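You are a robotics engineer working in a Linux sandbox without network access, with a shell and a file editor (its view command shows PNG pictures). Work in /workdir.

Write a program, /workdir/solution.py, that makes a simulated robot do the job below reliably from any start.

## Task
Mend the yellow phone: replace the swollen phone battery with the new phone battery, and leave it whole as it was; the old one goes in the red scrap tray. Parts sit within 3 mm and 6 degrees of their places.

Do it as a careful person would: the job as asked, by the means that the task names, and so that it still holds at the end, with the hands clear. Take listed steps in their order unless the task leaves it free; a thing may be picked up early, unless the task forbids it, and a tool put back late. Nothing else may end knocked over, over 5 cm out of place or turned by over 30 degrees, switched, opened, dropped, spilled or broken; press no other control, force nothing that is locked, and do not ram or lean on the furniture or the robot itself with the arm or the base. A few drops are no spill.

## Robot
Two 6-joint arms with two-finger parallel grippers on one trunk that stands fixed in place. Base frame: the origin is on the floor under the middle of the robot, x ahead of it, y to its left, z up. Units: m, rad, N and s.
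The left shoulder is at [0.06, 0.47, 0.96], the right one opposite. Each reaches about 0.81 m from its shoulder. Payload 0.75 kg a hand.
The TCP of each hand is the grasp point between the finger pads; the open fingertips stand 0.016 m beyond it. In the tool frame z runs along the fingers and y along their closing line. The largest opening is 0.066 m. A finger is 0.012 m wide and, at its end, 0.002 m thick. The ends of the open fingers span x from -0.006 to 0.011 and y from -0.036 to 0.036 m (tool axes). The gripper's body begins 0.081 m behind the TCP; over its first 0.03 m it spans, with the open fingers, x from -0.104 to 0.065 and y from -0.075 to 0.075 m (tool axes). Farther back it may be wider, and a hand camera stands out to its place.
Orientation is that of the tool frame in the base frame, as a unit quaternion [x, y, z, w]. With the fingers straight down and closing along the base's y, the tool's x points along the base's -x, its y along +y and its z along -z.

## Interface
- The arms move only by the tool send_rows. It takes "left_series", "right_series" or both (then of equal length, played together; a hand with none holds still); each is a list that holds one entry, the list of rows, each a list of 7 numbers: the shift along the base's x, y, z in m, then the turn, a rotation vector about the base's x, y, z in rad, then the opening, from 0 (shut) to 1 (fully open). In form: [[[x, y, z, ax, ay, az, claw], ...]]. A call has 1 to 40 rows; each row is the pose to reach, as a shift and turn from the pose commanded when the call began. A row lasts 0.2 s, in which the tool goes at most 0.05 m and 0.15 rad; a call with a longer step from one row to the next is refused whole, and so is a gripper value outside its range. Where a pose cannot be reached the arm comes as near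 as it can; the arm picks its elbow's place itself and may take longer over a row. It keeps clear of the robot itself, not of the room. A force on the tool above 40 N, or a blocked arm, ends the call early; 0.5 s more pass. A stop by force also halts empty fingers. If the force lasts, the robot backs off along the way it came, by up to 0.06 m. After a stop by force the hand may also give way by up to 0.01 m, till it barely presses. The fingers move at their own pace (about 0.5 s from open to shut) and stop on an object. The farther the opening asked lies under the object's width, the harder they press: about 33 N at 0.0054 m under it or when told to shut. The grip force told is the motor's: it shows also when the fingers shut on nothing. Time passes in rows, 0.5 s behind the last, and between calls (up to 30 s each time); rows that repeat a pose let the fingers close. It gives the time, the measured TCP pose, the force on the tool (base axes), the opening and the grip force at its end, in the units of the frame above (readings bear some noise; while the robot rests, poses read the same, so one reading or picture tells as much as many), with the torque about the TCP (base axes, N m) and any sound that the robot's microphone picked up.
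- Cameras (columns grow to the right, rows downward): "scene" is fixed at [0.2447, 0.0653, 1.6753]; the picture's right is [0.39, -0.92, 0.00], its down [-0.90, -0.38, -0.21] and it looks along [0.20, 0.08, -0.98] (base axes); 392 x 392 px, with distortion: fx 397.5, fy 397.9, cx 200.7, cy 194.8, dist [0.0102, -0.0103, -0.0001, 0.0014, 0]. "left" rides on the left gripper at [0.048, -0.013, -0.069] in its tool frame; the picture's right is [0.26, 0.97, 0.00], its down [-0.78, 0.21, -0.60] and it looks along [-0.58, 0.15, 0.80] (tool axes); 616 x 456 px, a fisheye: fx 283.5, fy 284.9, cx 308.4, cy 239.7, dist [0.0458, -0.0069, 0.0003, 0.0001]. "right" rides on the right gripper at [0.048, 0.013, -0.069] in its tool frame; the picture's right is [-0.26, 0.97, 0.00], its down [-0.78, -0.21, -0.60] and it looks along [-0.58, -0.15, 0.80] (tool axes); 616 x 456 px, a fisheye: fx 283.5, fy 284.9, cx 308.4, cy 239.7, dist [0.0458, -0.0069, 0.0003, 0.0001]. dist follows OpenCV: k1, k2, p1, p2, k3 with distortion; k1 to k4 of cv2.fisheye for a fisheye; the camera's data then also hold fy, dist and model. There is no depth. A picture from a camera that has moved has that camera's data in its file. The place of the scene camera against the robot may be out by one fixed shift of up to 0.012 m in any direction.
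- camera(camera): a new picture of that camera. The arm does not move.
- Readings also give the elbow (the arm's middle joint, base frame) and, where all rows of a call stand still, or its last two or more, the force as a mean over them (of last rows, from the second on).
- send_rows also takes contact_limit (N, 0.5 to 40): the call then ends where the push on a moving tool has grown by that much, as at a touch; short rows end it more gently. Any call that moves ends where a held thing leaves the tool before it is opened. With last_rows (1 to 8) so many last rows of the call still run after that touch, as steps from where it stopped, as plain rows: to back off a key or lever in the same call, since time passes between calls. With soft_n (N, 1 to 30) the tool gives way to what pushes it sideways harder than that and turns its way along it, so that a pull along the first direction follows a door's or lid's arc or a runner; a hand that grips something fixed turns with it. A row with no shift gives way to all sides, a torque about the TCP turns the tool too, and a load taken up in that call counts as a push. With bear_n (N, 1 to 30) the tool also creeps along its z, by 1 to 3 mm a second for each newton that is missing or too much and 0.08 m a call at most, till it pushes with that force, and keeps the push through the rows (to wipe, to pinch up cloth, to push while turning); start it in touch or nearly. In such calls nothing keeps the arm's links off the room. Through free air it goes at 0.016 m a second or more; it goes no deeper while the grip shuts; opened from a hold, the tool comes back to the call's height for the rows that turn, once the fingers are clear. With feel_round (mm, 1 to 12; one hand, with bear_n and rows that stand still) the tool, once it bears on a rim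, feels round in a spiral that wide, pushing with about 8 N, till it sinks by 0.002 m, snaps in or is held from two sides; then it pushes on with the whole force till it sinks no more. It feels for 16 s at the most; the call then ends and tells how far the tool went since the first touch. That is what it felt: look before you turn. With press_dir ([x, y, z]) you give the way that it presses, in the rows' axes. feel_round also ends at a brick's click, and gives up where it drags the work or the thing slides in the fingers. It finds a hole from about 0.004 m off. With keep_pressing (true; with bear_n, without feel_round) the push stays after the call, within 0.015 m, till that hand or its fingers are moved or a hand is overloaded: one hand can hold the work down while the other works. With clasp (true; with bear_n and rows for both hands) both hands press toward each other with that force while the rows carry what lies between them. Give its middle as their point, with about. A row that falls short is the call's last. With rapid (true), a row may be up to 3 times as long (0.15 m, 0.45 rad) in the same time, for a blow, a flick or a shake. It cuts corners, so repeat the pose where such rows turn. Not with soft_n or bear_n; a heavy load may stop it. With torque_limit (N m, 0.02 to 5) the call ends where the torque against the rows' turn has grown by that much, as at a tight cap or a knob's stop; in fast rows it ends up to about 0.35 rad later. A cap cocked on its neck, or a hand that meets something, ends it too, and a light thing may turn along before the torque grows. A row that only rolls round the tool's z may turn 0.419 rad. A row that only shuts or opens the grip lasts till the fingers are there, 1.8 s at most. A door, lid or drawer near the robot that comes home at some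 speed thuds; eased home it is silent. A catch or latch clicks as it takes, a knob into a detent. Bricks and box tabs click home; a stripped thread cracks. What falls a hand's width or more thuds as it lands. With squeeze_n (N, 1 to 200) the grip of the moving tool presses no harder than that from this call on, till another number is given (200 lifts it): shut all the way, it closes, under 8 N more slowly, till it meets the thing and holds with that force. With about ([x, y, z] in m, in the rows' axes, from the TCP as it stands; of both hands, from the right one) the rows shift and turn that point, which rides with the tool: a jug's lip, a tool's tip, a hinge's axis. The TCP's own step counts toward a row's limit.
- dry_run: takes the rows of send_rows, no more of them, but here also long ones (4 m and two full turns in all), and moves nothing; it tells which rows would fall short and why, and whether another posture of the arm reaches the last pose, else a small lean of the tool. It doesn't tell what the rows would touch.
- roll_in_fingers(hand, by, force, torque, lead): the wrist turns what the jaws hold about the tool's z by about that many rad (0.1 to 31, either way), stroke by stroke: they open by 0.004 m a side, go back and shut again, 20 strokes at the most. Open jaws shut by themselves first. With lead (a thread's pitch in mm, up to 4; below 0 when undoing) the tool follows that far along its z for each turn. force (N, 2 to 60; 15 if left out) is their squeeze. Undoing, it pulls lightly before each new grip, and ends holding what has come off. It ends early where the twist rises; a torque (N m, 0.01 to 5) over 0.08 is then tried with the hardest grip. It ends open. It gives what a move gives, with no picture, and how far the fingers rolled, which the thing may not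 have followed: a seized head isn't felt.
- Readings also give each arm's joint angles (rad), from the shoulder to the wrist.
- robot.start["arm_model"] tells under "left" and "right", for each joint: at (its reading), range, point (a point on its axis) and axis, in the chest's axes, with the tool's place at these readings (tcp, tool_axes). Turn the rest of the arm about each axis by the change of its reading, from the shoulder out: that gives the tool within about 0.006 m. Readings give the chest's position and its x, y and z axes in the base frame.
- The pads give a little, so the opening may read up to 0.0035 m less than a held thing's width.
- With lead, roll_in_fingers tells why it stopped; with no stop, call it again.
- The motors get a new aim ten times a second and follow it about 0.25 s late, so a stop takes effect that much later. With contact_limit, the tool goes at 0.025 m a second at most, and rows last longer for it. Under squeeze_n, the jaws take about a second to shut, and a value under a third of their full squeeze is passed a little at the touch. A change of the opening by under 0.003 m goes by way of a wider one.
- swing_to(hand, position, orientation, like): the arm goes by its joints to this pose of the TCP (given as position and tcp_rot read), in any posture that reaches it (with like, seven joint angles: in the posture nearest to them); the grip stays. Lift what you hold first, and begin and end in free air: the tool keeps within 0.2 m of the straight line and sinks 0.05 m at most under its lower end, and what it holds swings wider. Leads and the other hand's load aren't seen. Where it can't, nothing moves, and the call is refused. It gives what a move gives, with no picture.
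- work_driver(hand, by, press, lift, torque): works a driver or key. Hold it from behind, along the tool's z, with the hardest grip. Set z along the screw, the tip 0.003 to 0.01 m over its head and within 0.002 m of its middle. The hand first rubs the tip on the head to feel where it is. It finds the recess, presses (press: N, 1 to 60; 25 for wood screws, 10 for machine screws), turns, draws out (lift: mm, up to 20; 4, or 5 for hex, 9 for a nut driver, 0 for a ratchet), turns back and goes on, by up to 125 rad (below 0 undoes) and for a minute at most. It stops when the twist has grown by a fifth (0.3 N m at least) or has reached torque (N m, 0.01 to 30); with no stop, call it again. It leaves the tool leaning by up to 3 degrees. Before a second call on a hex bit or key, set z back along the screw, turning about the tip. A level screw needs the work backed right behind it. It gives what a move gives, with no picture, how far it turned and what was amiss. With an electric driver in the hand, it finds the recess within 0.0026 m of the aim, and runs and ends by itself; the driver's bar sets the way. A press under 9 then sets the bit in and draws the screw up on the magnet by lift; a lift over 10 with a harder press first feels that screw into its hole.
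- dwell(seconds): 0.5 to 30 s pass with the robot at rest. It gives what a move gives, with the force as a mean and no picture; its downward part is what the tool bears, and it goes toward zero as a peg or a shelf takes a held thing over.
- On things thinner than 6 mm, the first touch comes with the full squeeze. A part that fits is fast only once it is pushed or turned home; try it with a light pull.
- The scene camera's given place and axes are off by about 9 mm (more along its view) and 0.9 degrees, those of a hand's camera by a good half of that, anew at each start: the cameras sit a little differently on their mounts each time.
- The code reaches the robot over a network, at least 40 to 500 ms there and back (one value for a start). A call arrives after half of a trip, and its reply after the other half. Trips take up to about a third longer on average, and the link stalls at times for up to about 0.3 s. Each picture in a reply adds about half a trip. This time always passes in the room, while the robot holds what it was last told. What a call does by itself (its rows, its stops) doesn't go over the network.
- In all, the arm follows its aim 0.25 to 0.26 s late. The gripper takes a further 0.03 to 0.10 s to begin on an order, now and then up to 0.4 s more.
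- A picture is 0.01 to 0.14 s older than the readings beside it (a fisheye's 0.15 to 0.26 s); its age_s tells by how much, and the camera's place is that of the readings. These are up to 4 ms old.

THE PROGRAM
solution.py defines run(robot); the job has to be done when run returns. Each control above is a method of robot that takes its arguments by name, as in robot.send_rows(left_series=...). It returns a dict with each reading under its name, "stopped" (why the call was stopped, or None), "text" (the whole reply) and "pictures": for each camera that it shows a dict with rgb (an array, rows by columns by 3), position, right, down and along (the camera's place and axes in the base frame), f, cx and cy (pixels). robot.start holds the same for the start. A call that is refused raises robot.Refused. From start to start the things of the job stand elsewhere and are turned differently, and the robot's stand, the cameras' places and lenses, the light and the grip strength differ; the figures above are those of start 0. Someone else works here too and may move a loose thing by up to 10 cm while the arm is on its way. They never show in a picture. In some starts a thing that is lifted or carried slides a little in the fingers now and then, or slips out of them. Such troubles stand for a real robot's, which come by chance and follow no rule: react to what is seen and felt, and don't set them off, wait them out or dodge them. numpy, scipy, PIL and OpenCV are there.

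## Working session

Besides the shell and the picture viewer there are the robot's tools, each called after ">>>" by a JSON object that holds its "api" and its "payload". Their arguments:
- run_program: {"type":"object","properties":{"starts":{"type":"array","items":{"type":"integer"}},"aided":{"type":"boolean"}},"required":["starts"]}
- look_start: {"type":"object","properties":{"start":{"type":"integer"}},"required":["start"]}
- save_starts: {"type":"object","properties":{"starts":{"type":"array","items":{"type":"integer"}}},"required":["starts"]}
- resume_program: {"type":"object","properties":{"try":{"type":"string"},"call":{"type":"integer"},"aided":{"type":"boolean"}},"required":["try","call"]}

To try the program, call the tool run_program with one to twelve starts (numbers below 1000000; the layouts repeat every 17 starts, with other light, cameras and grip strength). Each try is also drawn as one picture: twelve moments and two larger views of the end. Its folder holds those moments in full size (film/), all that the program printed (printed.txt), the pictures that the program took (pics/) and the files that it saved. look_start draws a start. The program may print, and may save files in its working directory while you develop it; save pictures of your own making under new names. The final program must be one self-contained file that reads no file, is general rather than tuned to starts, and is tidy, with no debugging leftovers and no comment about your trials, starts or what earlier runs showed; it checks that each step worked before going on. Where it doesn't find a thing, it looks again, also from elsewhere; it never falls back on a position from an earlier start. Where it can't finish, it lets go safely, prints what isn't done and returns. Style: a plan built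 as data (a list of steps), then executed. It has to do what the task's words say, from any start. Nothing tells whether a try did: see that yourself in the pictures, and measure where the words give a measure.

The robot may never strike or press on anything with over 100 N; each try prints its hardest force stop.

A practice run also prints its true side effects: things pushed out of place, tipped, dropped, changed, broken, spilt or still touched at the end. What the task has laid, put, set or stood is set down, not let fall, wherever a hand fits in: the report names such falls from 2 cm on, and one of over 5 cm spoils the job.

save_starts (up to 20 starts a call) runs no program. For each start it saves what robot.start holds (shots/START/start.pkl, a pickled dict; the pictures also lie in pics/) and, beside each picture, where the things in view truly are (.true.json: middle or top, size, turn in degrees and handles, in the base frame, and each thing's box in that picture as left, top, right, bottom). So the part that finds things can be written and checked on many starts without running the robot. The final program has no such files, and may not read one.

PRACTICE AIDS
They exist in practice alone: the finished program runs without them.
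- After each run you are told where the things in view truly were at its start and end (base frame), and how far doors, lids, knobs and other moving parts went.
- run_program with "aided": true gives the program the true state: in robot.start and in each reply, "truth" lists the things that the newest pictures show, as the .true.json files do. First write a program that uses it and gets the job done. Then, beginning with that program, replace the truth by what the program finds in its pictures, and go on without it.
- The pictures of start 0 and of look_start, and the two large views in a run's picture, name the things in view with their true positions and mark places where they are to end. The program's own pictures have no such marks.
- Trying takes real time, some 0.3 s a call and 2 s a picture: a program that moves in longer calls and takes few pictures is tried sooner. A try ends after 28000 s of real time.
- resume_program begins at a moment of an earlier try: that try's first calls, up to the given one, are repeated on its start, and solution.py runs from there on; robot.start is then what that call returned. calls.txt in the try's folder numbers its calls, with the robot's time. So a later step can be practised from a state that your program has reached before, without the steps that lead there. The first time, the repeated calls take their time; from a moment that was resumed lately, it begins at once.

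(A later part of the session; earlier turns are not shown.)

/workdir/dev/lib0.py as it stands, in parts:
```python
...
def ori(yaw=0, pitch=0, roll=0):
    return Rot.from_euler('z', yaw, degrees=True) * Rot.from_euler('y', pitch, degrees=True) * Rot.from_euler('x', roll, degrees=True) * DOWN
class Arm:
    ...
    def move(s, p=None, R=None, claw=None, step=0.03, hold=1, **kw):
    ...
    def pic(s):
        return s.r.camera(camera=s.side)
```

>>> {"api": "run_program", "payload": {"starts": [0], "aided": true}}

```text
start 0: the program ran to its end; ended at 33 s after 28 calls; force stops 0; side effects: none; picture: runs/003_start0/film.png
truly, at the start (base frame, m): new phone battery middle [0.376, 0.052, 0.778], turned -84.0 degrees; phone back cover middle [0.495, 0.188, 0.787], turned -90.0 degrees; red scrap tray top [0.544, 0.072, 0.764], turned -80.0 degrees; battery rest middle [0.376, 0.052, 0.767], turned -84.0 degrees; red scrap tray middle [0.544, 0.072, 0.774], turned -80.0 degrees; microfibre cloth middle [0.447, 0.482, 0.761], its own corners [[0.548, 0.402, 0.761], [0.529, 0.578, 0.761], [0.352, 0.56, 0.761], [0.371, 0.384, 0.761]], 100% lying open; phone repair leaflet middle [0.724, 0.233, 0.893], turned -90.0 degrees
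truly, at the end (base frame, m): new phone battery middle [0.376, 0.052, 0.778], turned -84.0 degrees; phone back cover middle [0.495, 0.188, 0.787], turned -90.0 degrees; red scrap tray top [0.544, 0.072, 0.764], turned -80.0 degrees; microfibre cloth middle [0.447, 0.482, 0.761], its own corners [[0.548, 0.402, 0.761], [0.529, 0.578, 0.761], [0.352, 0.56, 0.761], [0.371, 0.384, 0.761]], 100% lying open; phone repair leaflet middle [0.724, 0.233, 0.893], turned -90.0 degrees; red scrap tray middle [0.544, 0.072, 0.774], turned -80.0 degrees; battery rest middle [0.376, 0.052, 0.767], turned -84.0 degrees
cs'] True
['Refused', 'start']
right t=1.8 cmd [ 0.3  -0.15  1.  ] err [-0.5  3.   0.7] rot [-0.1  0.2  0.2] F [ 1.3  2.7 -0.1] gap 0.066 0.0 None []
t: 1.8
left_position: [0.3868, 0.2874, 1.0597]
left_tcp_rot: [0.001, 1.0, 0.004, -0.01]
left_ft_force: [-0.1, -0.2, -0.6]
left_wrist_torque: [-0.02, -0.02, 0.04]
left_finger_gap: 0.066
left_finger_force: 0.1
left_joint angles: [0.508, 0.063, 0.0, 1.494, 0.002, 1.604, 0.506]
left_elbow: [0.1288, 0.4319, 1.256]
right_position: [0.2995, -0.147, 1.0007]
right_tcp_rot: [-0.002, 1.0, -0.001, -0.002]
right_ft_force: [1.3, 2.7, -0.1]
right_wrist_torque: [0.01, -0.01, 0.01]
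right_finger_gap: 0.066
right_finger_force: 0.0
right_joint angles: [0.932, 0.161, 0.0, 1.566, 0.002, 1.421, 0.927]
right_elbow: [0.1241, -0.3841, 1.2472]
right joints allow a turn about the tool's z of: [2.094, -3.84]
chest position: [-0.0003, -0.0001, 0.9601]
chest axes: [[1.0, 0.0, 0.0], [0.0, 1.0, 0.0], [0.0, 0.0, 1.0]]
left t=4.6 cmd [0.62 0.36 1.  ] err [-2.5 -1.3 -5.4] rot [-0.2  0.7  0.1] F [-5.2  1.1 -1.4] gap 0.066 0.1 None []
left t=6.6 cmd [0.62 0.26 1.  ] err [-1.4  0.2 -5.4] rot [ 0.   0.5 -0.3] F [-6.9  2.4 -1.5] gap 0.066 0.0 None []
left t=8.1 cmd [0.62 0.16 1.  ] err [-2.5 70.6 -8.9] rot [ 0.2  0.9 -0.4] F [-1.2  0.7 -0.5] gap 0.066 0.1 None []
left t=9.4 cmd [0.62 0.08 1.  ] err [ -0.3 149.3 -11.5] rot [ 0.   0.5 -0.2] F [ 0.6  0.6 -0.5] gap 0.066 0.0 None []
taken
left t=12.1 cmd [0.6  0.26 0.92] err [ -2.4 149.  -12. ] rot [-0.2  1.  -0. ] F [ 4.9 -0.2  0.3] gap 0.066 0.0 None []
left t=14.4 cmd [0.6  0.13 0.92] err [ -7.6 149.   -2.2] rot [-0.1  0.3 -0.5] F [-4.3  2.4 -0.1] gap 0.066 0.0 None []
left t=16.7 cmd [0.495 0.188 0.9  ] err [ -3.4 147.8  -6.3] rot [0.1 0.3 0.1] F [ 2.9 -1.7 -0.9] gap 0.066 0.0 None []
left t=18.3 cmd [0.495 0.188 0.85 ] err [ -3.2 148.2   4.3] rot [-0.3 -0.7  0. ] F [ 0.8 -1.4  2.2] gap 0.066 0.0 None []
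left t=20.0 cmd [0.495 0.188 0.82 ] err [ -3.3 148.4   4.4] rot [-0.3 -0.8  0. ] F [-0.2 -0.6  1.4] gap 0.066 0.1 None []
left t=21.9 cmd [0.43  0.188 0.82 ] err [ -5.7 148.8  -3.4] rot [0.  0.3 0. ] F [ 3.6 -1.3 -1. ] gap 0.066 0.1 None []
left t=25.9 cmd [0.495 0.188 0.85 ] err [ -8.3 148.   -1.3] rot [ 1.6  0.8 -0.6] F [-2.   0.4  0.1] gap 0.066 0.1 None []
left t=27.8 cmd [0.495 0.13  0.82 ] err [ -7.7 152.5  -1.5] rot [ 1.9  0.9 -0.3] F [-3.3  0.7  0.7] gap 0.066 0.1 None []
left t=31.8 cmd [0.495 0.188 0.85 ] err [ -4.5 146.8  -7.5] rot [-0.2  0.5  0.2] F [ 3.4 -1.4 -1.7] gap 0.0 26.2 None []
```

```bash
cd /workdir/runs/003_start0; ls . pics film; cat calls.txt | cut -c1-250; head -3 printed.txt
```

```text
.:
calls.txt
film
film.png
pics
printed.txt
solution.py

film:
00_0s.png
01_7s.png
02_7s.png
03_12s.png
04_18s.png
05_18s.png
06_26s.png
07_26s.png
08_32s.png
09_32s.png
10_32s.png
11_33s.png

pics:
000_left.json
000_left.png
000_right.json
000_right.png
000_scene.json
000_scene.png
003_left.json
003_left.png
006_left.json
006_left.png
008_left.json
008_left.png
010_left.json
010_left.png
013_left.json
013_left.png
015_left.json
015_left.png
017_left.json
017_left.png
020_left.json
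020_left.png
022_left.json
022_left.png
024_left.json
024_left.png
027_left.json
027_left.png
029_left.json
029_left.png
032_left.json
032_left.png
033_scene.json
033_scene.png
1 1.8 s send_rows
2 4.6 s send_rows
3 4.8 s camera
4 6.6 s send_rows
5 6.8 s camera
6 8.1 s send_rows
7 8.3 s camera
8 9.4 s send_rows
9 9.6 s camera
10 12.1 s send_rows
11 12.3 s camera
12 14.4 s send_rows
13 14.6 s camera
14 16.7 s send_rows
15 16.9 s camera
16 18.3 s send_rows
17 18.5 s camera
18 20.0 s send_rows
19 20.2 s camera
20 21.9 s send_rows
21 22.1 s camera
22 25.9 s send_rows
23 26.1 s camera
24 27.8 s send_rows
25 28.0 s camera
26 31.8 s send_rows
27 32.0 s camera
28 32.4 s camera
/workdir/runs/003_start0 ['.link', 'solution.py', 'printed.txt', 'pics'] True
['Refused', 'start']
right t=1.8 cmd [ 0.3  -0.15  1.  ] err [-0.5  3.   0.7] rot [-0.1  0.2  0.2] F [ 1.3  2.7 -0.1] gap 0.066 0.0 None []
```

View /workdir/runs/003_start0/film.png

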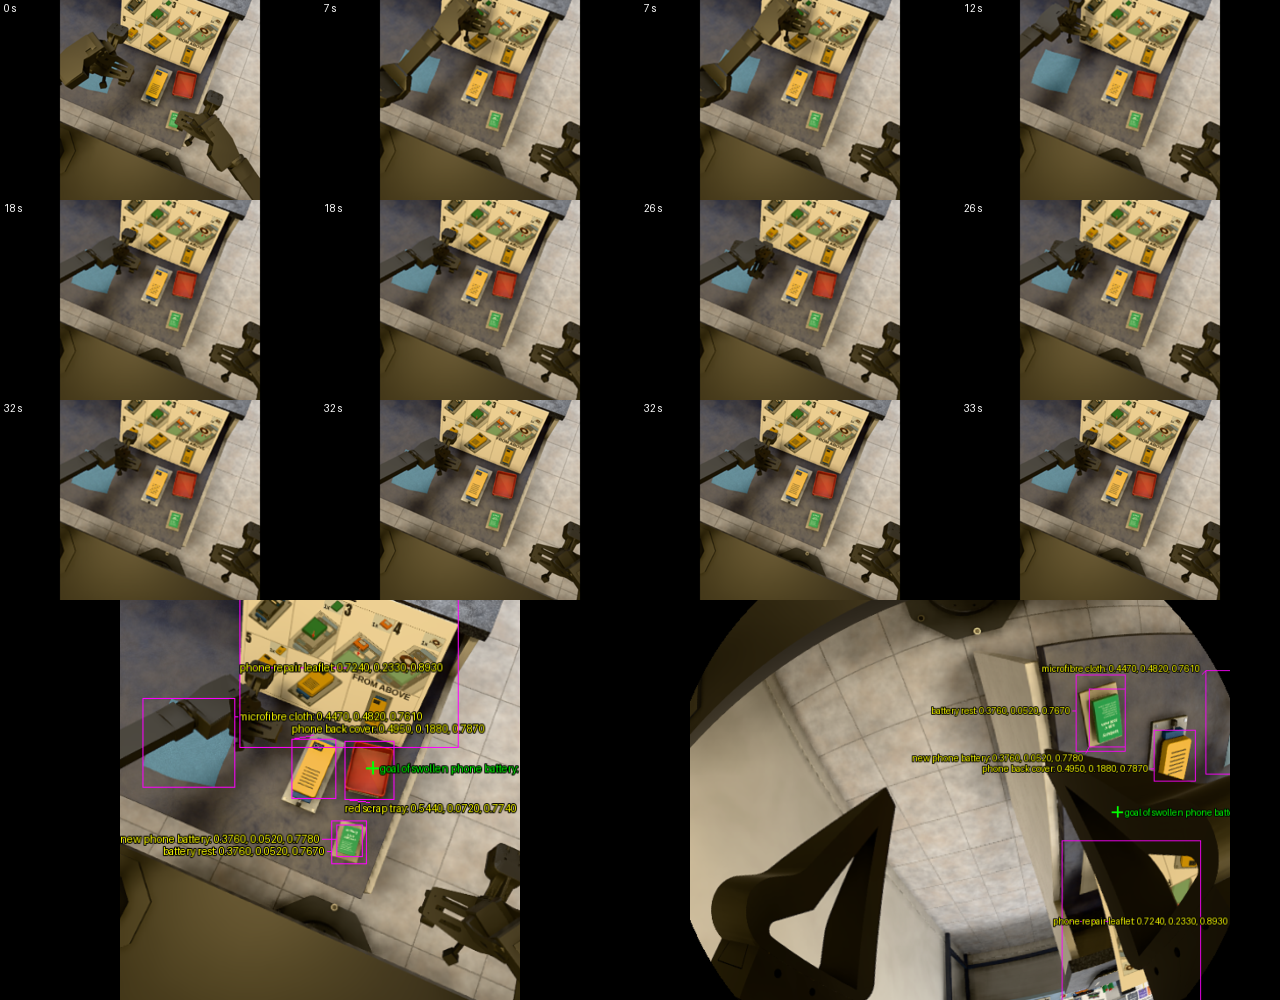

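```bash
cd /workdir; cat > dev/mont.py <<'EOF'
import sys,cv2,numpy as np,glob
# usage: mont.py out cols scale files...
out,cols,sc=sys.argv[1],int(sys.argv[2]),float(sys.argv[3]); fs=sys.argv[4:]
ims=[]
for f in fs:
    a=cv2.imread(f)
    if 'scene' not in f: a=cv2.rotate(a,cv2.ROTATE_180)
    else: a=cv2.copyMakeBorder(a,0,456-a.shape[0],0,616-a.shape[1],cv2.BORDER_CONSTANT)
    a=cv2.resize(a,None,fx=sc,fy=sc,interpolation=cv2.INTER_CUBIC if sc>1 else cv2.INTER_AREA)
    cv2.putText(a,f.split('/')[-1][:-4],(5,20),0,0.6,(255,255,255),2); ims.append(a)
while len(ims)%cols: ims.append(ims[0]*0)
cv2.imwrite(out,np.vstack([np.hstack(ims[i:i+cols]) for i in range(0,len(ims),cols)]))
EOF
P=runs/003_start0/pics; python3 dev/mont.py w/a.png 2 1.3 $P/006_left.png $P/008_left.png $P/015_left.png $P/032_left.png
```

```text
(no output)
```

View /workdir/w/a.png

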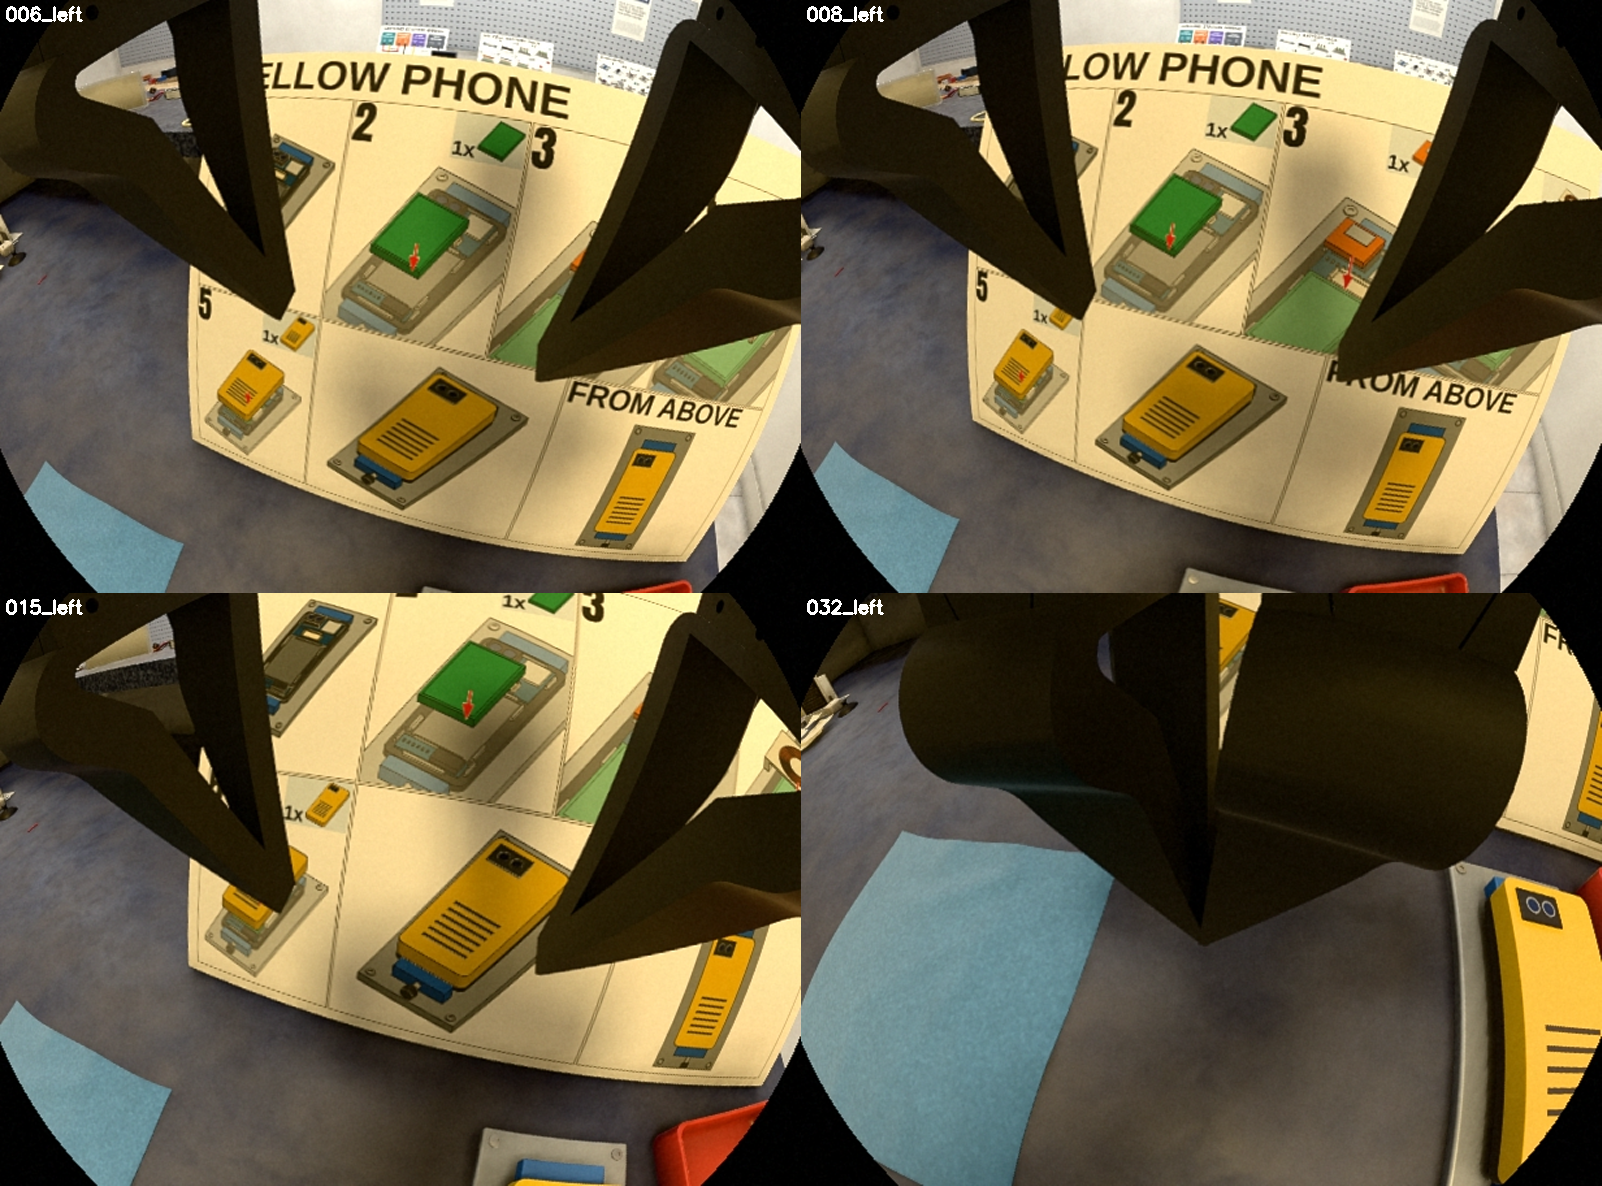

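```bash
cd /workdir; cat > dev/e1.py <<'EOF'
def run(robot):
    L = Arm(robot, 'left'); R = Arm(robot, 'right')
    R.move([0.3, -0.15, 1.0], ori())
    L.move([0.62, 0.19, 0.97], ori(-20, -35)); L.pic()
    L.move([0.66, 0.15, 0.97], ori(-20, -45)); L.pic()
    L.move([0.67, 0.22, 0.97], ori(0, -45)); L.pic()
    L.move([0.67, 0.38, 0.97], ori(0, -45)); L.pic()
    L.move([0.495, 0.188, 0.90], ori()); L.pic()
    L.move([0.495, 0.188, 0.85], ori()); L.pic()
    L.move([0.495, 0.188, 0.825], ori()); L.pic()
    L.move([0.43, 0.188, 0.825], ori()); L.pic()
    L.move([0.495, 0.188, 0.85], ori(-90)); L.pic()
    L.move([0.495, 0.24, 0.825], ori(-90)); L.pic()
    L.move([0.376, 0.052, 0.85], ori(0)); L.pic()
    L.move([0.376, 0.052, 0.82], ori(0)); L.pic()
    print(L.last['text'])
    print(L.last.get('truth'))
EOF
cat dev/lib0.py dev/e1.py > solution.py
```

```text
(no output)
```

>>> {"api": "run_program", "payload": {"starts": [0], "aided": true}}

```text
start 0: the program ran to its end; ended at 31 s after 25 calls; force stops 0; side effects: none; picture: runs/004_start0/film.png
truly, at the start (base frame, m): new phone battery middle [0.376, 0.052, 0.778], turned -84.0 degrees; phone back cover middle [0.495, 0.188, 0.787], turned -90.0 degrees; red scrap tray top [0.544, 0.072, 0.764], turned -80.0 degrees; battery rest middle [0.376, 0.052, 0.767], turned -84.0 degrees; red scrap tray middle [0.544, 0.072, 0.774], turned -80.0 degrees; microfibre cloth middle [0.447, 0.482, 0.761], its own corners [[0.548, 0.402, 0.761], [0.529, 0.578, 0.761], [0.352, 0.56, 0.761], [0.371, 0.384, 0.761]], 100% lying open; phone repair leaflet middle [0.724, 0.233, 0.893], turned -90.0 degrees
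truly, at the end (base frame, m): new phone battery middle [0.376, 0.052, 0.778], turned -84.0 degrees; phone back cover middle [0.495, 0.188, 0.787], turned -90.0 degrees; red scrap tray top [0.544, 0.072, 0.764], turned -80.0 degrees; battery rest middle [0.376, 0.052, 0.767], turned -84.0 degrees; red scrap tray middle [0.544, 0.072, 0.774], turned -80.0 degrees; phone repair leaflet middle [0.724, 0.233, 0.893], turned -90.0 degrees; microfibre cloth middle [0.447, 0.482, 0.761], its own corners [[0.548, 0.402, 0.761], [0.529, 0.578, 0.761], [0.352, 0.56, 0.761], [0.371, 0.384, 0.761]], 100% lying open
825] err [-2.3  3.5 -6.6] rot [0.7 0.3 0. ] F [ 3.4 -3.2  0. ] gap 0.066 0.0 None []
left t=22.9 cmd [0.495 0.188 0.85 ] err [-6.   1.6 -1.9] rot [-0.1  1.9  0.2] F [-3.9  2.5  0. ] gap 0.066 0.1 None []
left t=24.5 cmd [0.495 0.24  0.825] err [ -5.9   2.5 -10.5] rot [-0.   2.3  0.3] F [ 3.7 -1.3 -1.4] gap 0.066 0.1 None []
left t=28.6 cmd [0.376 0.052 0.85 ] err [-3.5  6.7 -2.9] rot [ 0.3  0.  -0.2] F [-2.2  3.2 -0.2] gap 0.066 0.1 None []
left t=30.2 cmd [0.376 0.052 0.82 ] err [-0.3  2.4  1.3] rot [-0.1 -0.6 -0.2] F [ 1.  -0.3  0.7] gap 0.066 0.2 None []
t: 30.2
left_position: [0.3757, 0.0544, 0.8213]
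left_tcp_rot: [0.002, 1.0, -0.001, 0.005]
left_ft_force: [1.0, -0.3, 0.7]
left_wrist_torque: [0.01, 0.01, 0.0]
left_finger_gap: 0.066
left_finger_force: 0.2
left_joint angles: [0.923, 0.738, 0.0, 1.246, -0.005, 1.15, 0.922]
left_elbow: [0.2079, 0.274, 1.1421]
right_position: [0.2991, -0.1487, 1.0019]
right_tcp_rot: [-0.001, 1.0, -0.001, -0.001]
right_ft_force: [0.1, 0.6, -0.6]
right_wrist_torque: [0.01, -0.03, -0.01]
right_finger_gap: 0.066
right_finger_force: 0.0
right_joint angles: [0.93, 0.152, 0.0, 1.573, 0.002, 1.419, 0.929]
right_elbow: [0.1219, -0.3861, 1.2469]
left joints allow a turn about the tool's z of: [3.84, -2.094]
chest position: [-0.0003, -0.0001, 0.9601]
chest axes: [[1.0, 0.0, 0.0], [0.0, 1.0, 0.0], [0.0, 0.0, 1.0]]
[{'name': 'new phone battery', 'centre': [0.376, 0.052, 0.778], 'size': [0.04, 0.062, 0.007], 'yaw': -84.0, 'tilt': 0, 'foot_top_z': [0.775, 0.782]}, {'name': 'phone back cover', 'centre': [0.495, 0.188, 0.787], 'size': [0.058, 0.128, 0.015], 'yaw': -90.0, 'tilt': 0, 'foot_top_z': [0.78, 0.795]}, {'name': 'red scrap tray', 'top': [0.544, 0.072, 0.764], 'size': [0.086, 0.109], 'yaw': -80.0}, {'name': 'battery rest', 'centre': [0.376, 0.052, 0.767], 'size': [0.06, 0.084, 0.015], 'yaw': -84.0, 'tilt': 0, 'foot_top_z': [0.76, 0.775]}, {'name': 'red scrap tray', 'centre': [0.544, 0.072, 0.774], 'size': [0.092, 0.115, 0.028], 'yaw': -80.0, 'tilt': 0, 'foot_top_z': [0.76, 0.788]}, {'name': 'phone repair leaflet', 'centre': [0.724, 0.233, 0.893], 'size': [0.42, 0.193, 0.265], 'yaw': -90.0, 'tilt': 0, 'foot_top_z': [0.76, 1.025]}, {'name': 'microfibre cloth', 'centre': [0.447, 0.482, 0.761], 'corners': [[0.352, 0.56, 0.761], [0.371, 0.384, 0.761], [0.548, 0.402, 0.761], [0.529, 0.578, 0.761]], 'top_z': 0.762, 'own_corners': [[0.548, 0.402, 0.761], [0.529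, 0.578, 0.761], [0.352, 0.56, 0.761], [0.371, 0.384, 0.761]], 'lies_open': 1.0}]
```

```bash
cd /workdir; P=runs/004_start0/pics; cat runs/004_start0/printed.txt | head -14; F=($(ls $P/*_left.png)); python3 dev/mont.py w/a.png 2 1.3 ${F[@]:1:4}; python3 dev/mont.py w/b.png 2 1.3 ${F[@]:5:4};  python3 dev/mont.py w/c.png 2 1.3 ${F[@]:9:4}
```

```text
right t=1.9 cmd [ 0.3  -0.15  1.  ] err [-1.   3.2  0.8] rot [-0.2  0.2  0.2] F [ 1.3  2.6 -0.1] gap 0.066 0.0 None []
left t=4.6 cmd [0.62 0.19 0.97] err [-4.3  0.1 -8. ] rot [-0.   1.2 -0.3] F [-4.3  2.2 -0.6] gap 0.066 0.1 None []
left t=6.2 cmd [0.66 0.15 0.97] err [-1.7  3.  -8.7] rot [ 0.2  0.9 -0. ] F [-5.1  2.5  0.1] gap 0.066 0.0 None []
left t=8.1 cmd [0.67 0.22 0.97] err [  0.9  -0.7 -19.8] rot [ 0.6  1.3 -0.4] F [ 2.5 -1.6 -0.6] gap 0.066 0.0 None []
left t=10.6 cmd [0.67 0.38 0.97] err [ -0.8  -0.1 -15.4] rot [0.  1.4 0. ] F [ 4.4 -0.4 -0.2] gap 0.066 0.0 None []
left t=13.6 cmd [0.495 0.188 0.9  ] err [-3.9  3.  -2.3] rot [ 0.5  0.  -0.2] F [-3.4  2.9  0.1] gap 0.066 0.0 None []
left t=15.3 cmd [0.495 0.188 0.85 ] err [-0.5  0.1  4.4] rot [ 0.  -0.6  0.1] F [0.9 0.2 1.7] gap 0.066 0.1 None []
left t=16.9 cmd [0.495 0.188 0.825] err [-1.   0.1  4.6] rot [ 0.  -0.6  0. ] F [ 0.1 -0.7  0.8] gap 0.066 0.0 None []
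left t=18.8 cmd [0.43  0.188 0.825] err [-2.3  3.5 -6.6] rot [0.7 0.3 0. ] F [ 3.4 -3.2  0. ] gap 0.066 0.0 None []
left t=22.9 cmd [0.495 0.188 0.85 ] err [-6.   1.6 -1.9] rot [-0.1  1.9  0.2] F [-3.9  2.5  0. ] gap 0.066 0.1 None []
left t=24.5 cmd [0.495 0.24  0.825] err [ -5.9   2.5 -10.5] rot [-0.   2.3  0.3] F [ 3.7 -1.3 -1.4] gap 0.066 0.1 None []
left t=28.6 cmd [0.376 0.052 0.85 ] err [-3.5  6.7 -2.9] rot [ 0.3  0.  -0.2] F [-2.2  3.2 -0.2] gap 0.066 0.1 None []
left t=30.2 cmd [0.376 0.052 0.82 ] err [-0.3  2.4  1.3] rot [-0.1 -0.6 -0.2] F [ 1.  -0.3  0.7] gap 0.066 0.2 None []
t: 30.2
```

View /workdir/w/a.png

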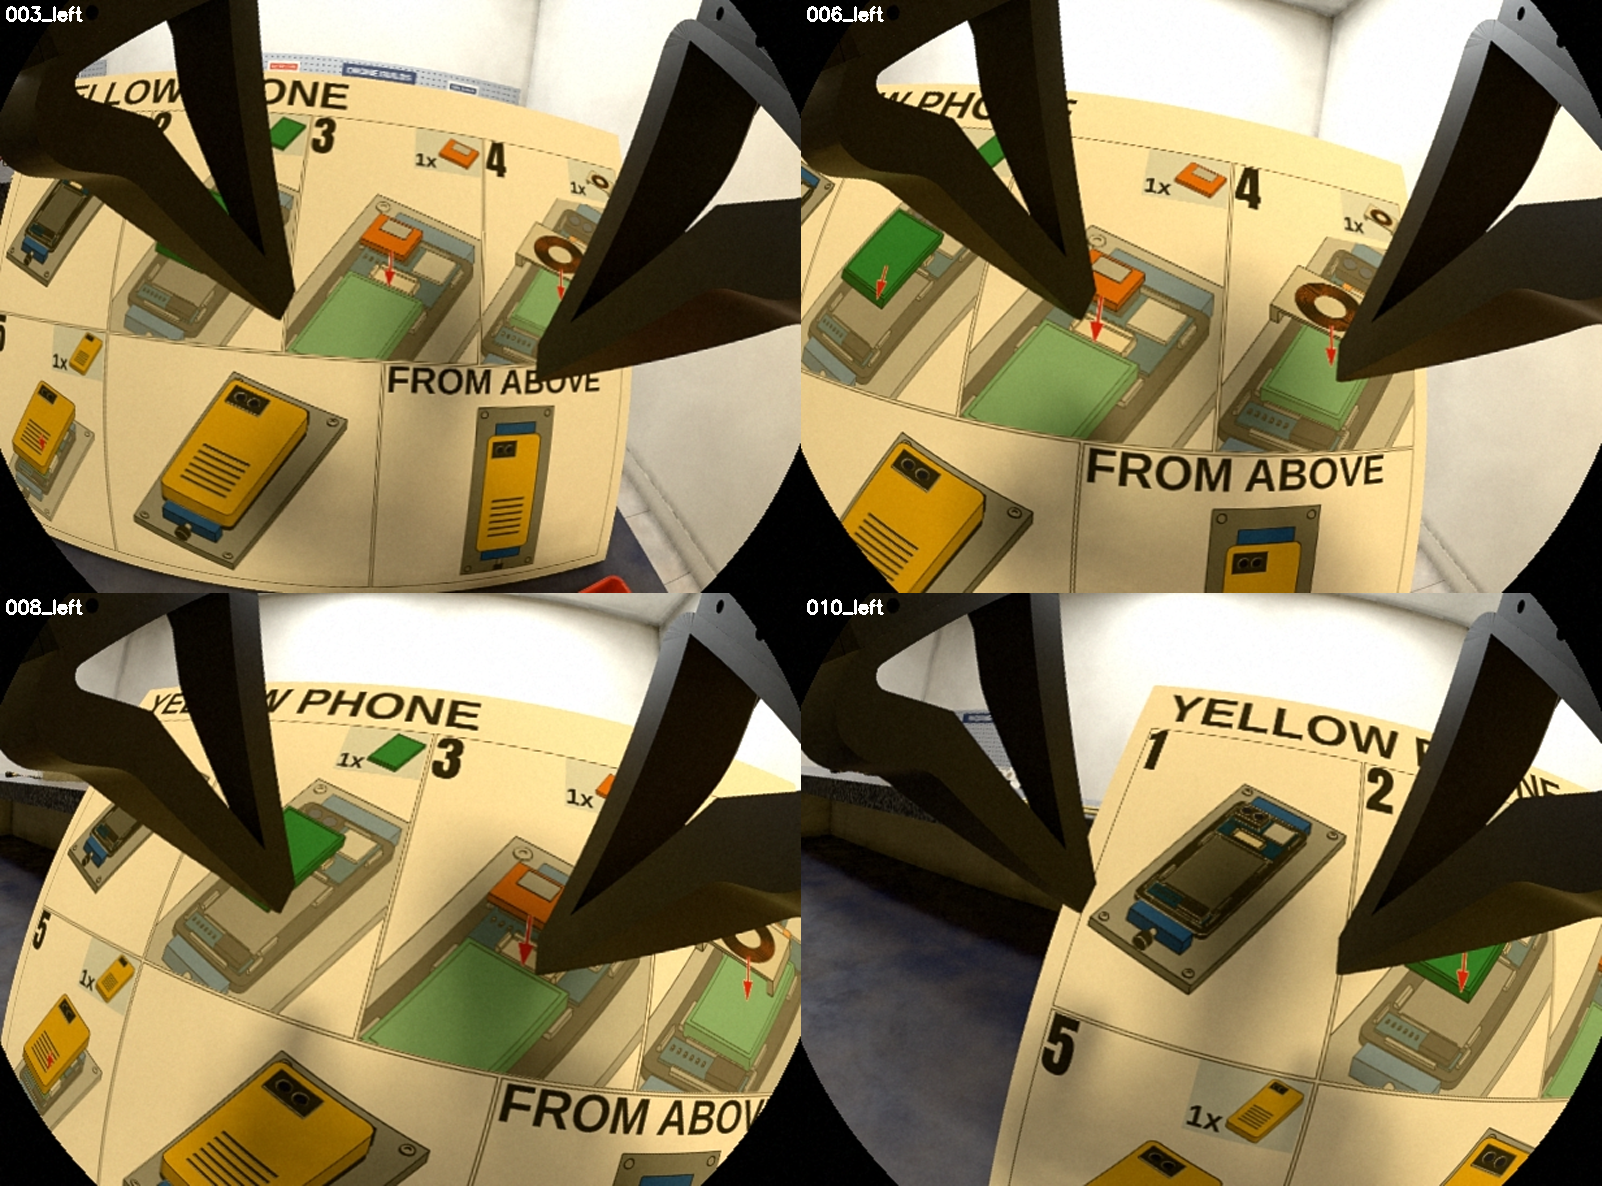

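View /workdir/w/b.png

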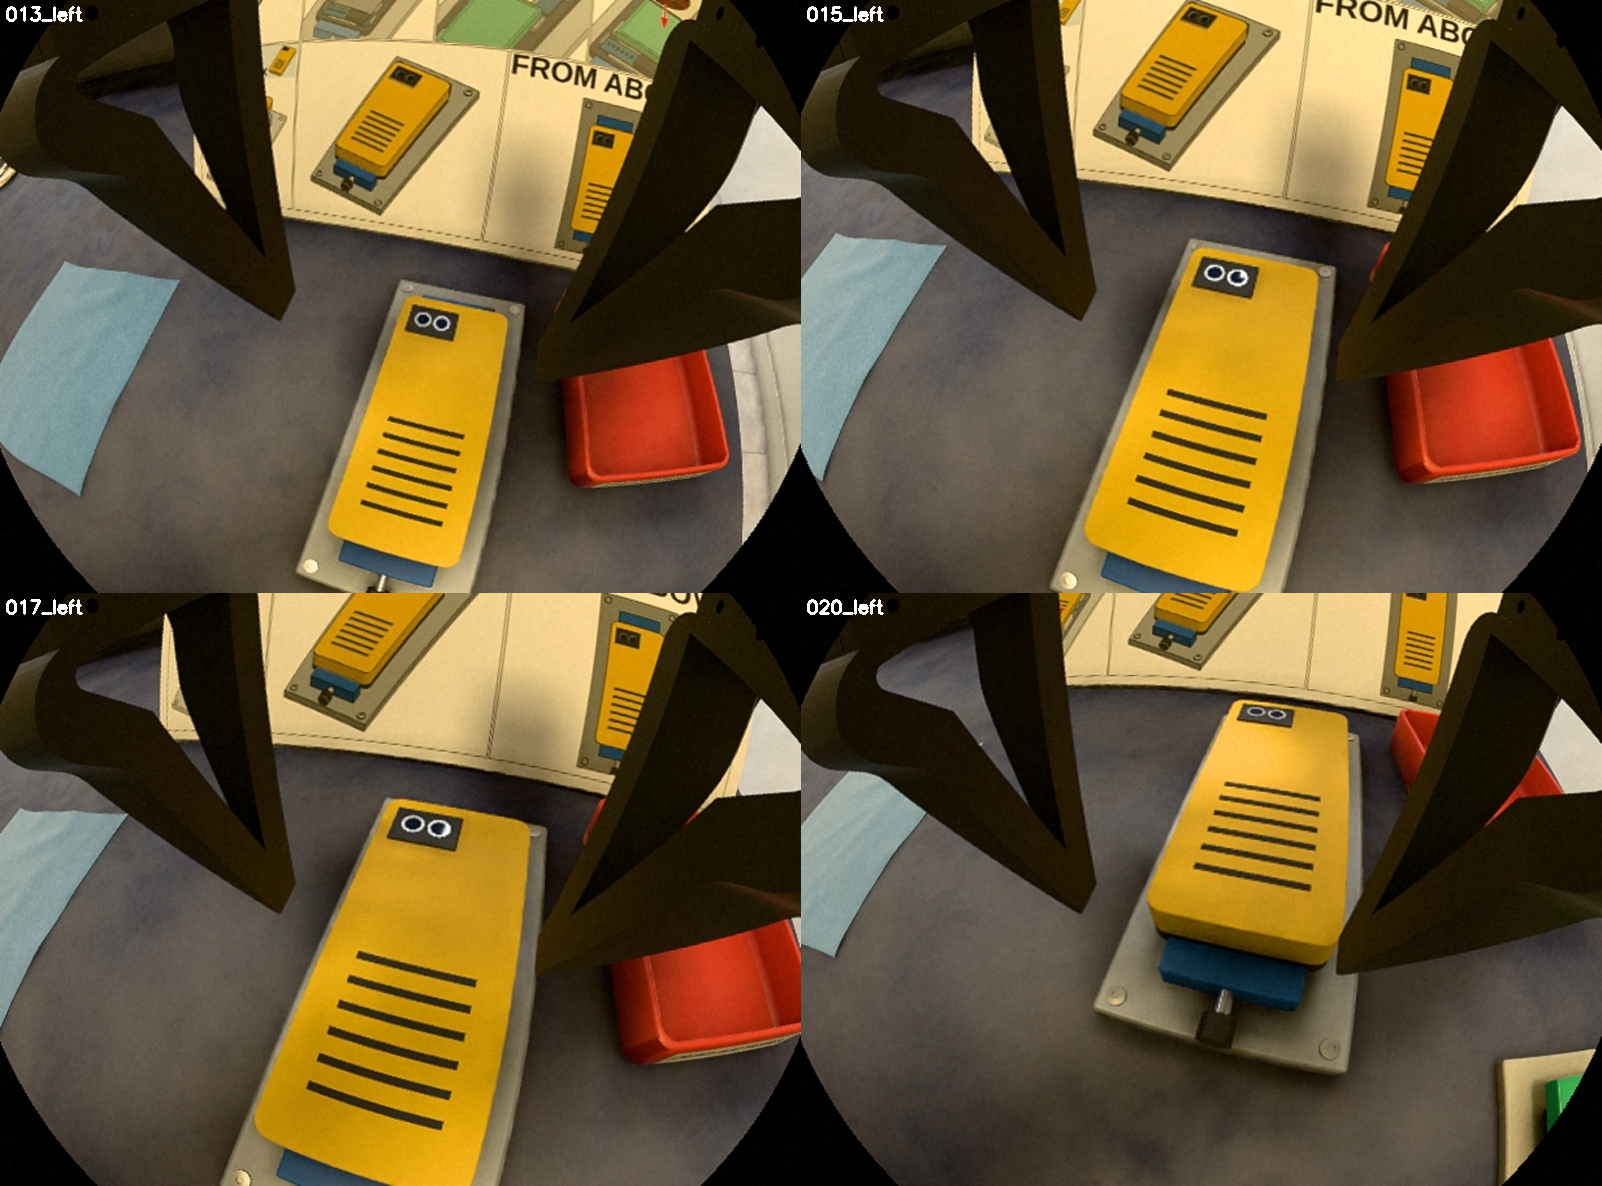

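View /workdir/w/c.png

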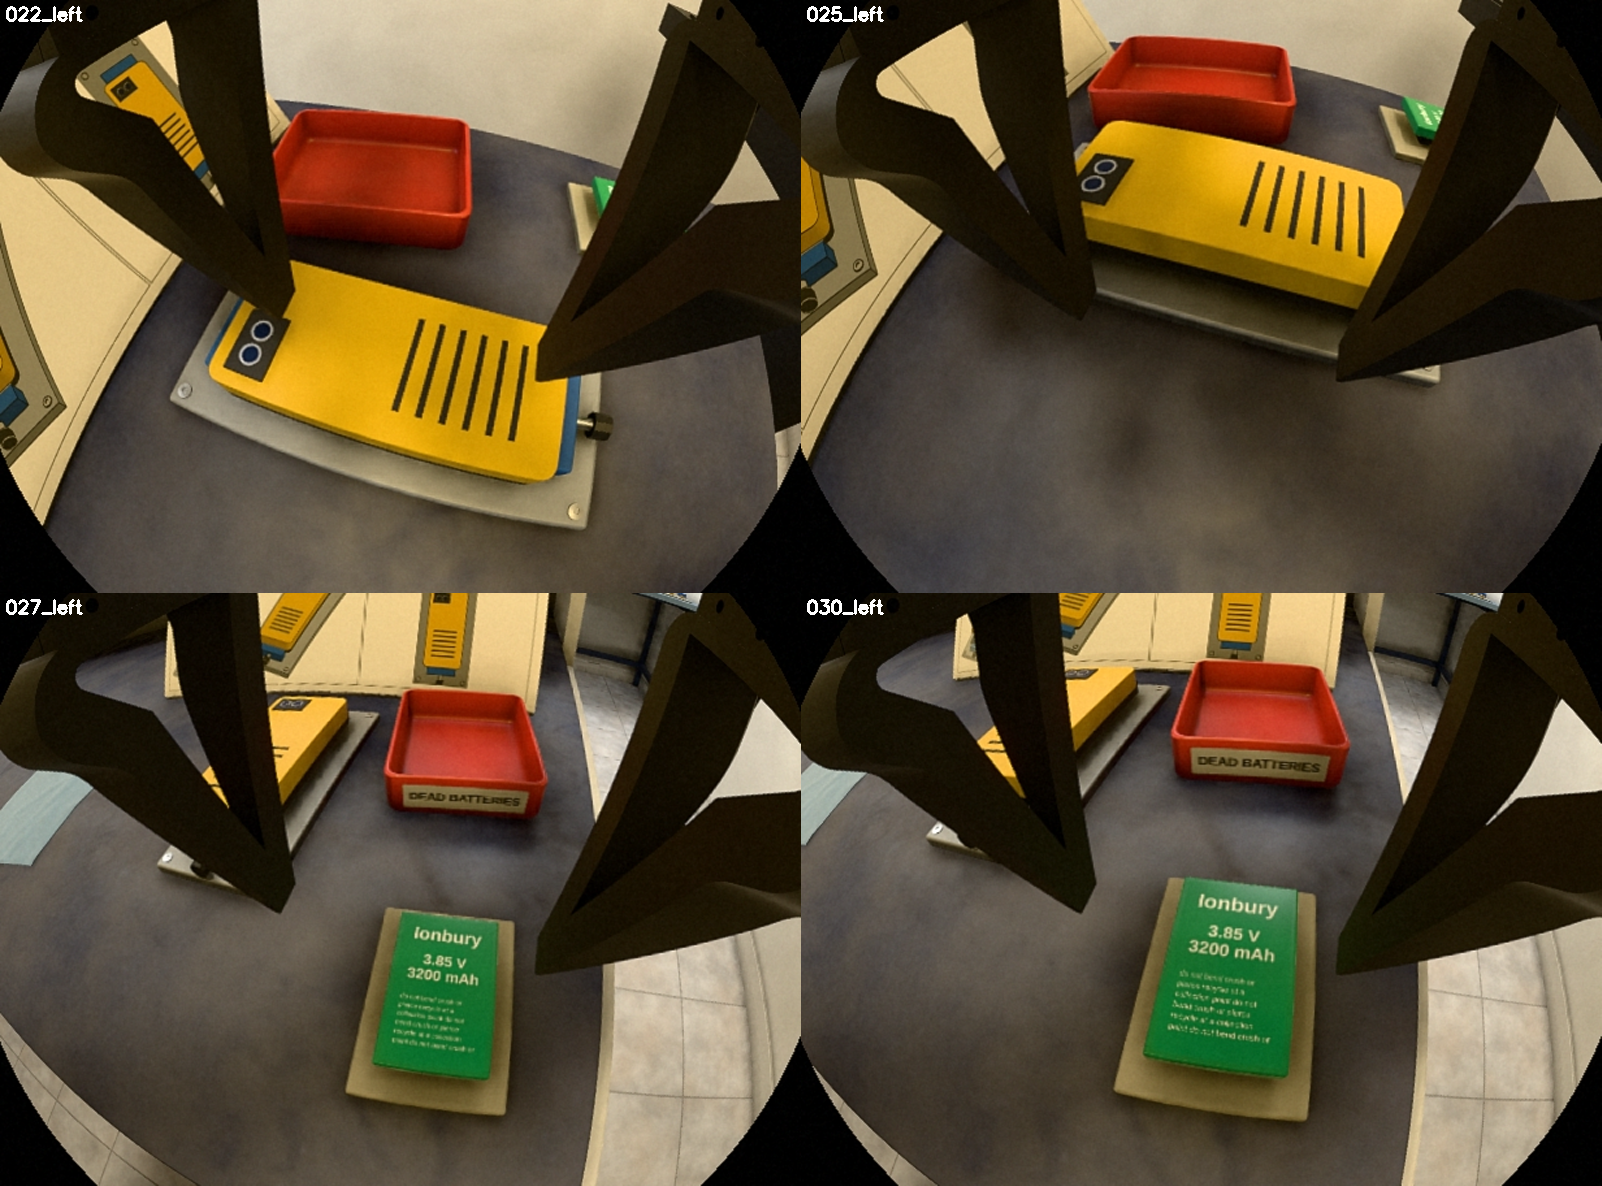

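```bash
cd /workdir; python3 dev/mont.py w/a.png 4 0.7 $(for i in 0 1 2 3 4 5 6 7 8 9 10 11 12 13 14 15; do echo shots/$i/pics/000_left.png; done); python3 -c "
import pickle,numpy as np
from scipy.spatial.transform import Rotation as Rot
for i in range(17):
    d=pickle.load(open(f'shots/{i}/start.pkl','rb'))
    for s in ['left']:
        c=d['pictures'][s]; R=Rot.from_quat(d[s+'_tcp_rot']).as_matrix()
        print(i,(R.T@(c['position']-d[s+'_position'])).round(4),(R.T@c['right']).round(3),(R.T@c['along']).round(3),c['f'],c['fy'],c['cx'],c['cy'],c['dist'])
"
```

```text
0 [ 0.0478 -0.0117 -0.0704] [ 0.255  0.967 -0.001] [-0.578  0.153  0.802] 283.5 284.9 308.4 239.7 [ 0.0458 -0.0069  0.0003  0.0001]
1 [ 0.0479 -0.0121 -0.0703] [0.253 0.967 0.   ] [-0.577  0.151  0.802] 283.5 284.9 308.4 239.7 [ 0.0458 -0.0069  0.0003  0.0001]
2 [ 0.0478 -0.0116 -0.0706] [0.256 0.967 0.001] [-0.576  0.152  0.803] 283.5 284.9 308.4 239.7 [ 0.0458 -0.0069  0.0003  0.0001]
3 [ 0.0492 -0.0125 -0.0706] [0.255 0.967 0.002] [-0.579  0.151  0.801] 283.5 284.9 308.4 239.7 [ 0.0458 -0.0069  0.0003  0.0001]
4 [ 0.0481 -0.0119 -0.0704] [ 0.256  0.967 -0.001] [-0.577  0.154  0.802] 283.5 284.9 308.4 239.7 [ 0.0458 -0.0069  0.0003  0.0001]
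5 [ 0.0484 -0.0118 -0.0704] [ 0.256  0.967 -0.   ] [-0.578  0.153  0.801] 283.5 284.9 308.4 239.7 [ 0.0458 -0.0069  0.0003  0.0001]
6 [ 0.0474 -0.0133 -0.0704] [0.256 0.967 0.002] [-0.578  0.151  0.802] 283.5 284.9 308.4 239.7 [ 0.0458 -0.0069  0.0003  0.0001]
7 [ 0.0489 -0.0118 -0.0706] [0.256 0.967 0.   ] [-0.577  0.153  0.802] 283.5 284.9 308.4 239.7 [ 0.0458 -0.0069  0.0003  0.0001]
8 [ 0.0471 -0.0132 -0.0703] [0.256 0.967 0.001] [-0.577  0.152  0.803] 283.5 284.9 308.4 239.7 [ 0.0458 -0.0069  0.0003  0.0001]
9 [ 0.0478 -0.0137 -0.0704] [0.257 0.966 0.001] [-0.579  0.153  0.801] 283.5 284.9 308.4 239.7 [ 0.0458 -0.0069  0.0003  0.0001]
10 [ 0.0486 -0.0122 -0.0705] [ 0.257  0.966 -0.   ] [-0.578  0.154  0.801] 283.5 284.9 308.4 239.7 [ 0.0458 -0.0069  0.0003  0.0001]
11 [ 0.0483 -0.0123 -0.0707] [ 0.255  0.967 -0.002] [-0.576  0.153  0.803] 283.5 284.9 308.4 239.7 [ 0.0458 -0.0069  0.0003  0.0001]
12 [ 0.0485 -0.0131 -0.0704] [ 0.255  0.967 -0.   ] [-0.576  0.152  0.803] 283.5 284.9 308.4 239.7 [ 0.0458 -0.0069  0.0003  0.0001]
13 [ 0.0467 -0.0124 -0.0702] [ 0.257  0.966 -0.001] [-0.577  0.155  0.802] 283.5 284.9 308.4 239.7 [ 0.0458 -0.0069  0.0003  0.0001]
14 [ 0.049  -0.0121 -0.0706] [0.256 0.966 0.   ] [-0.578  0.153  0.801] 283.5 284.9 308.4 239.7 [ 0.0458 -0.0069  0.0003  0.0001]
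15 [ 0.0475 -0.0117 -0.0703] [ 0.256  0.967 -0.003] [-0.576  0.155  0.802] 283.5 284.9 308.4 239.7 [ 0.0458 -0.0069  0.0003  0.0001]
16 [ 0.0486 -0.0126 -0.07  ] [ 0.256  0.967 -0.001] [-0.578  0.154  0.801] 283.5 284.9 308.4 239.7 [ 0.0458 -0.0069  0.0003  0.0001]
```

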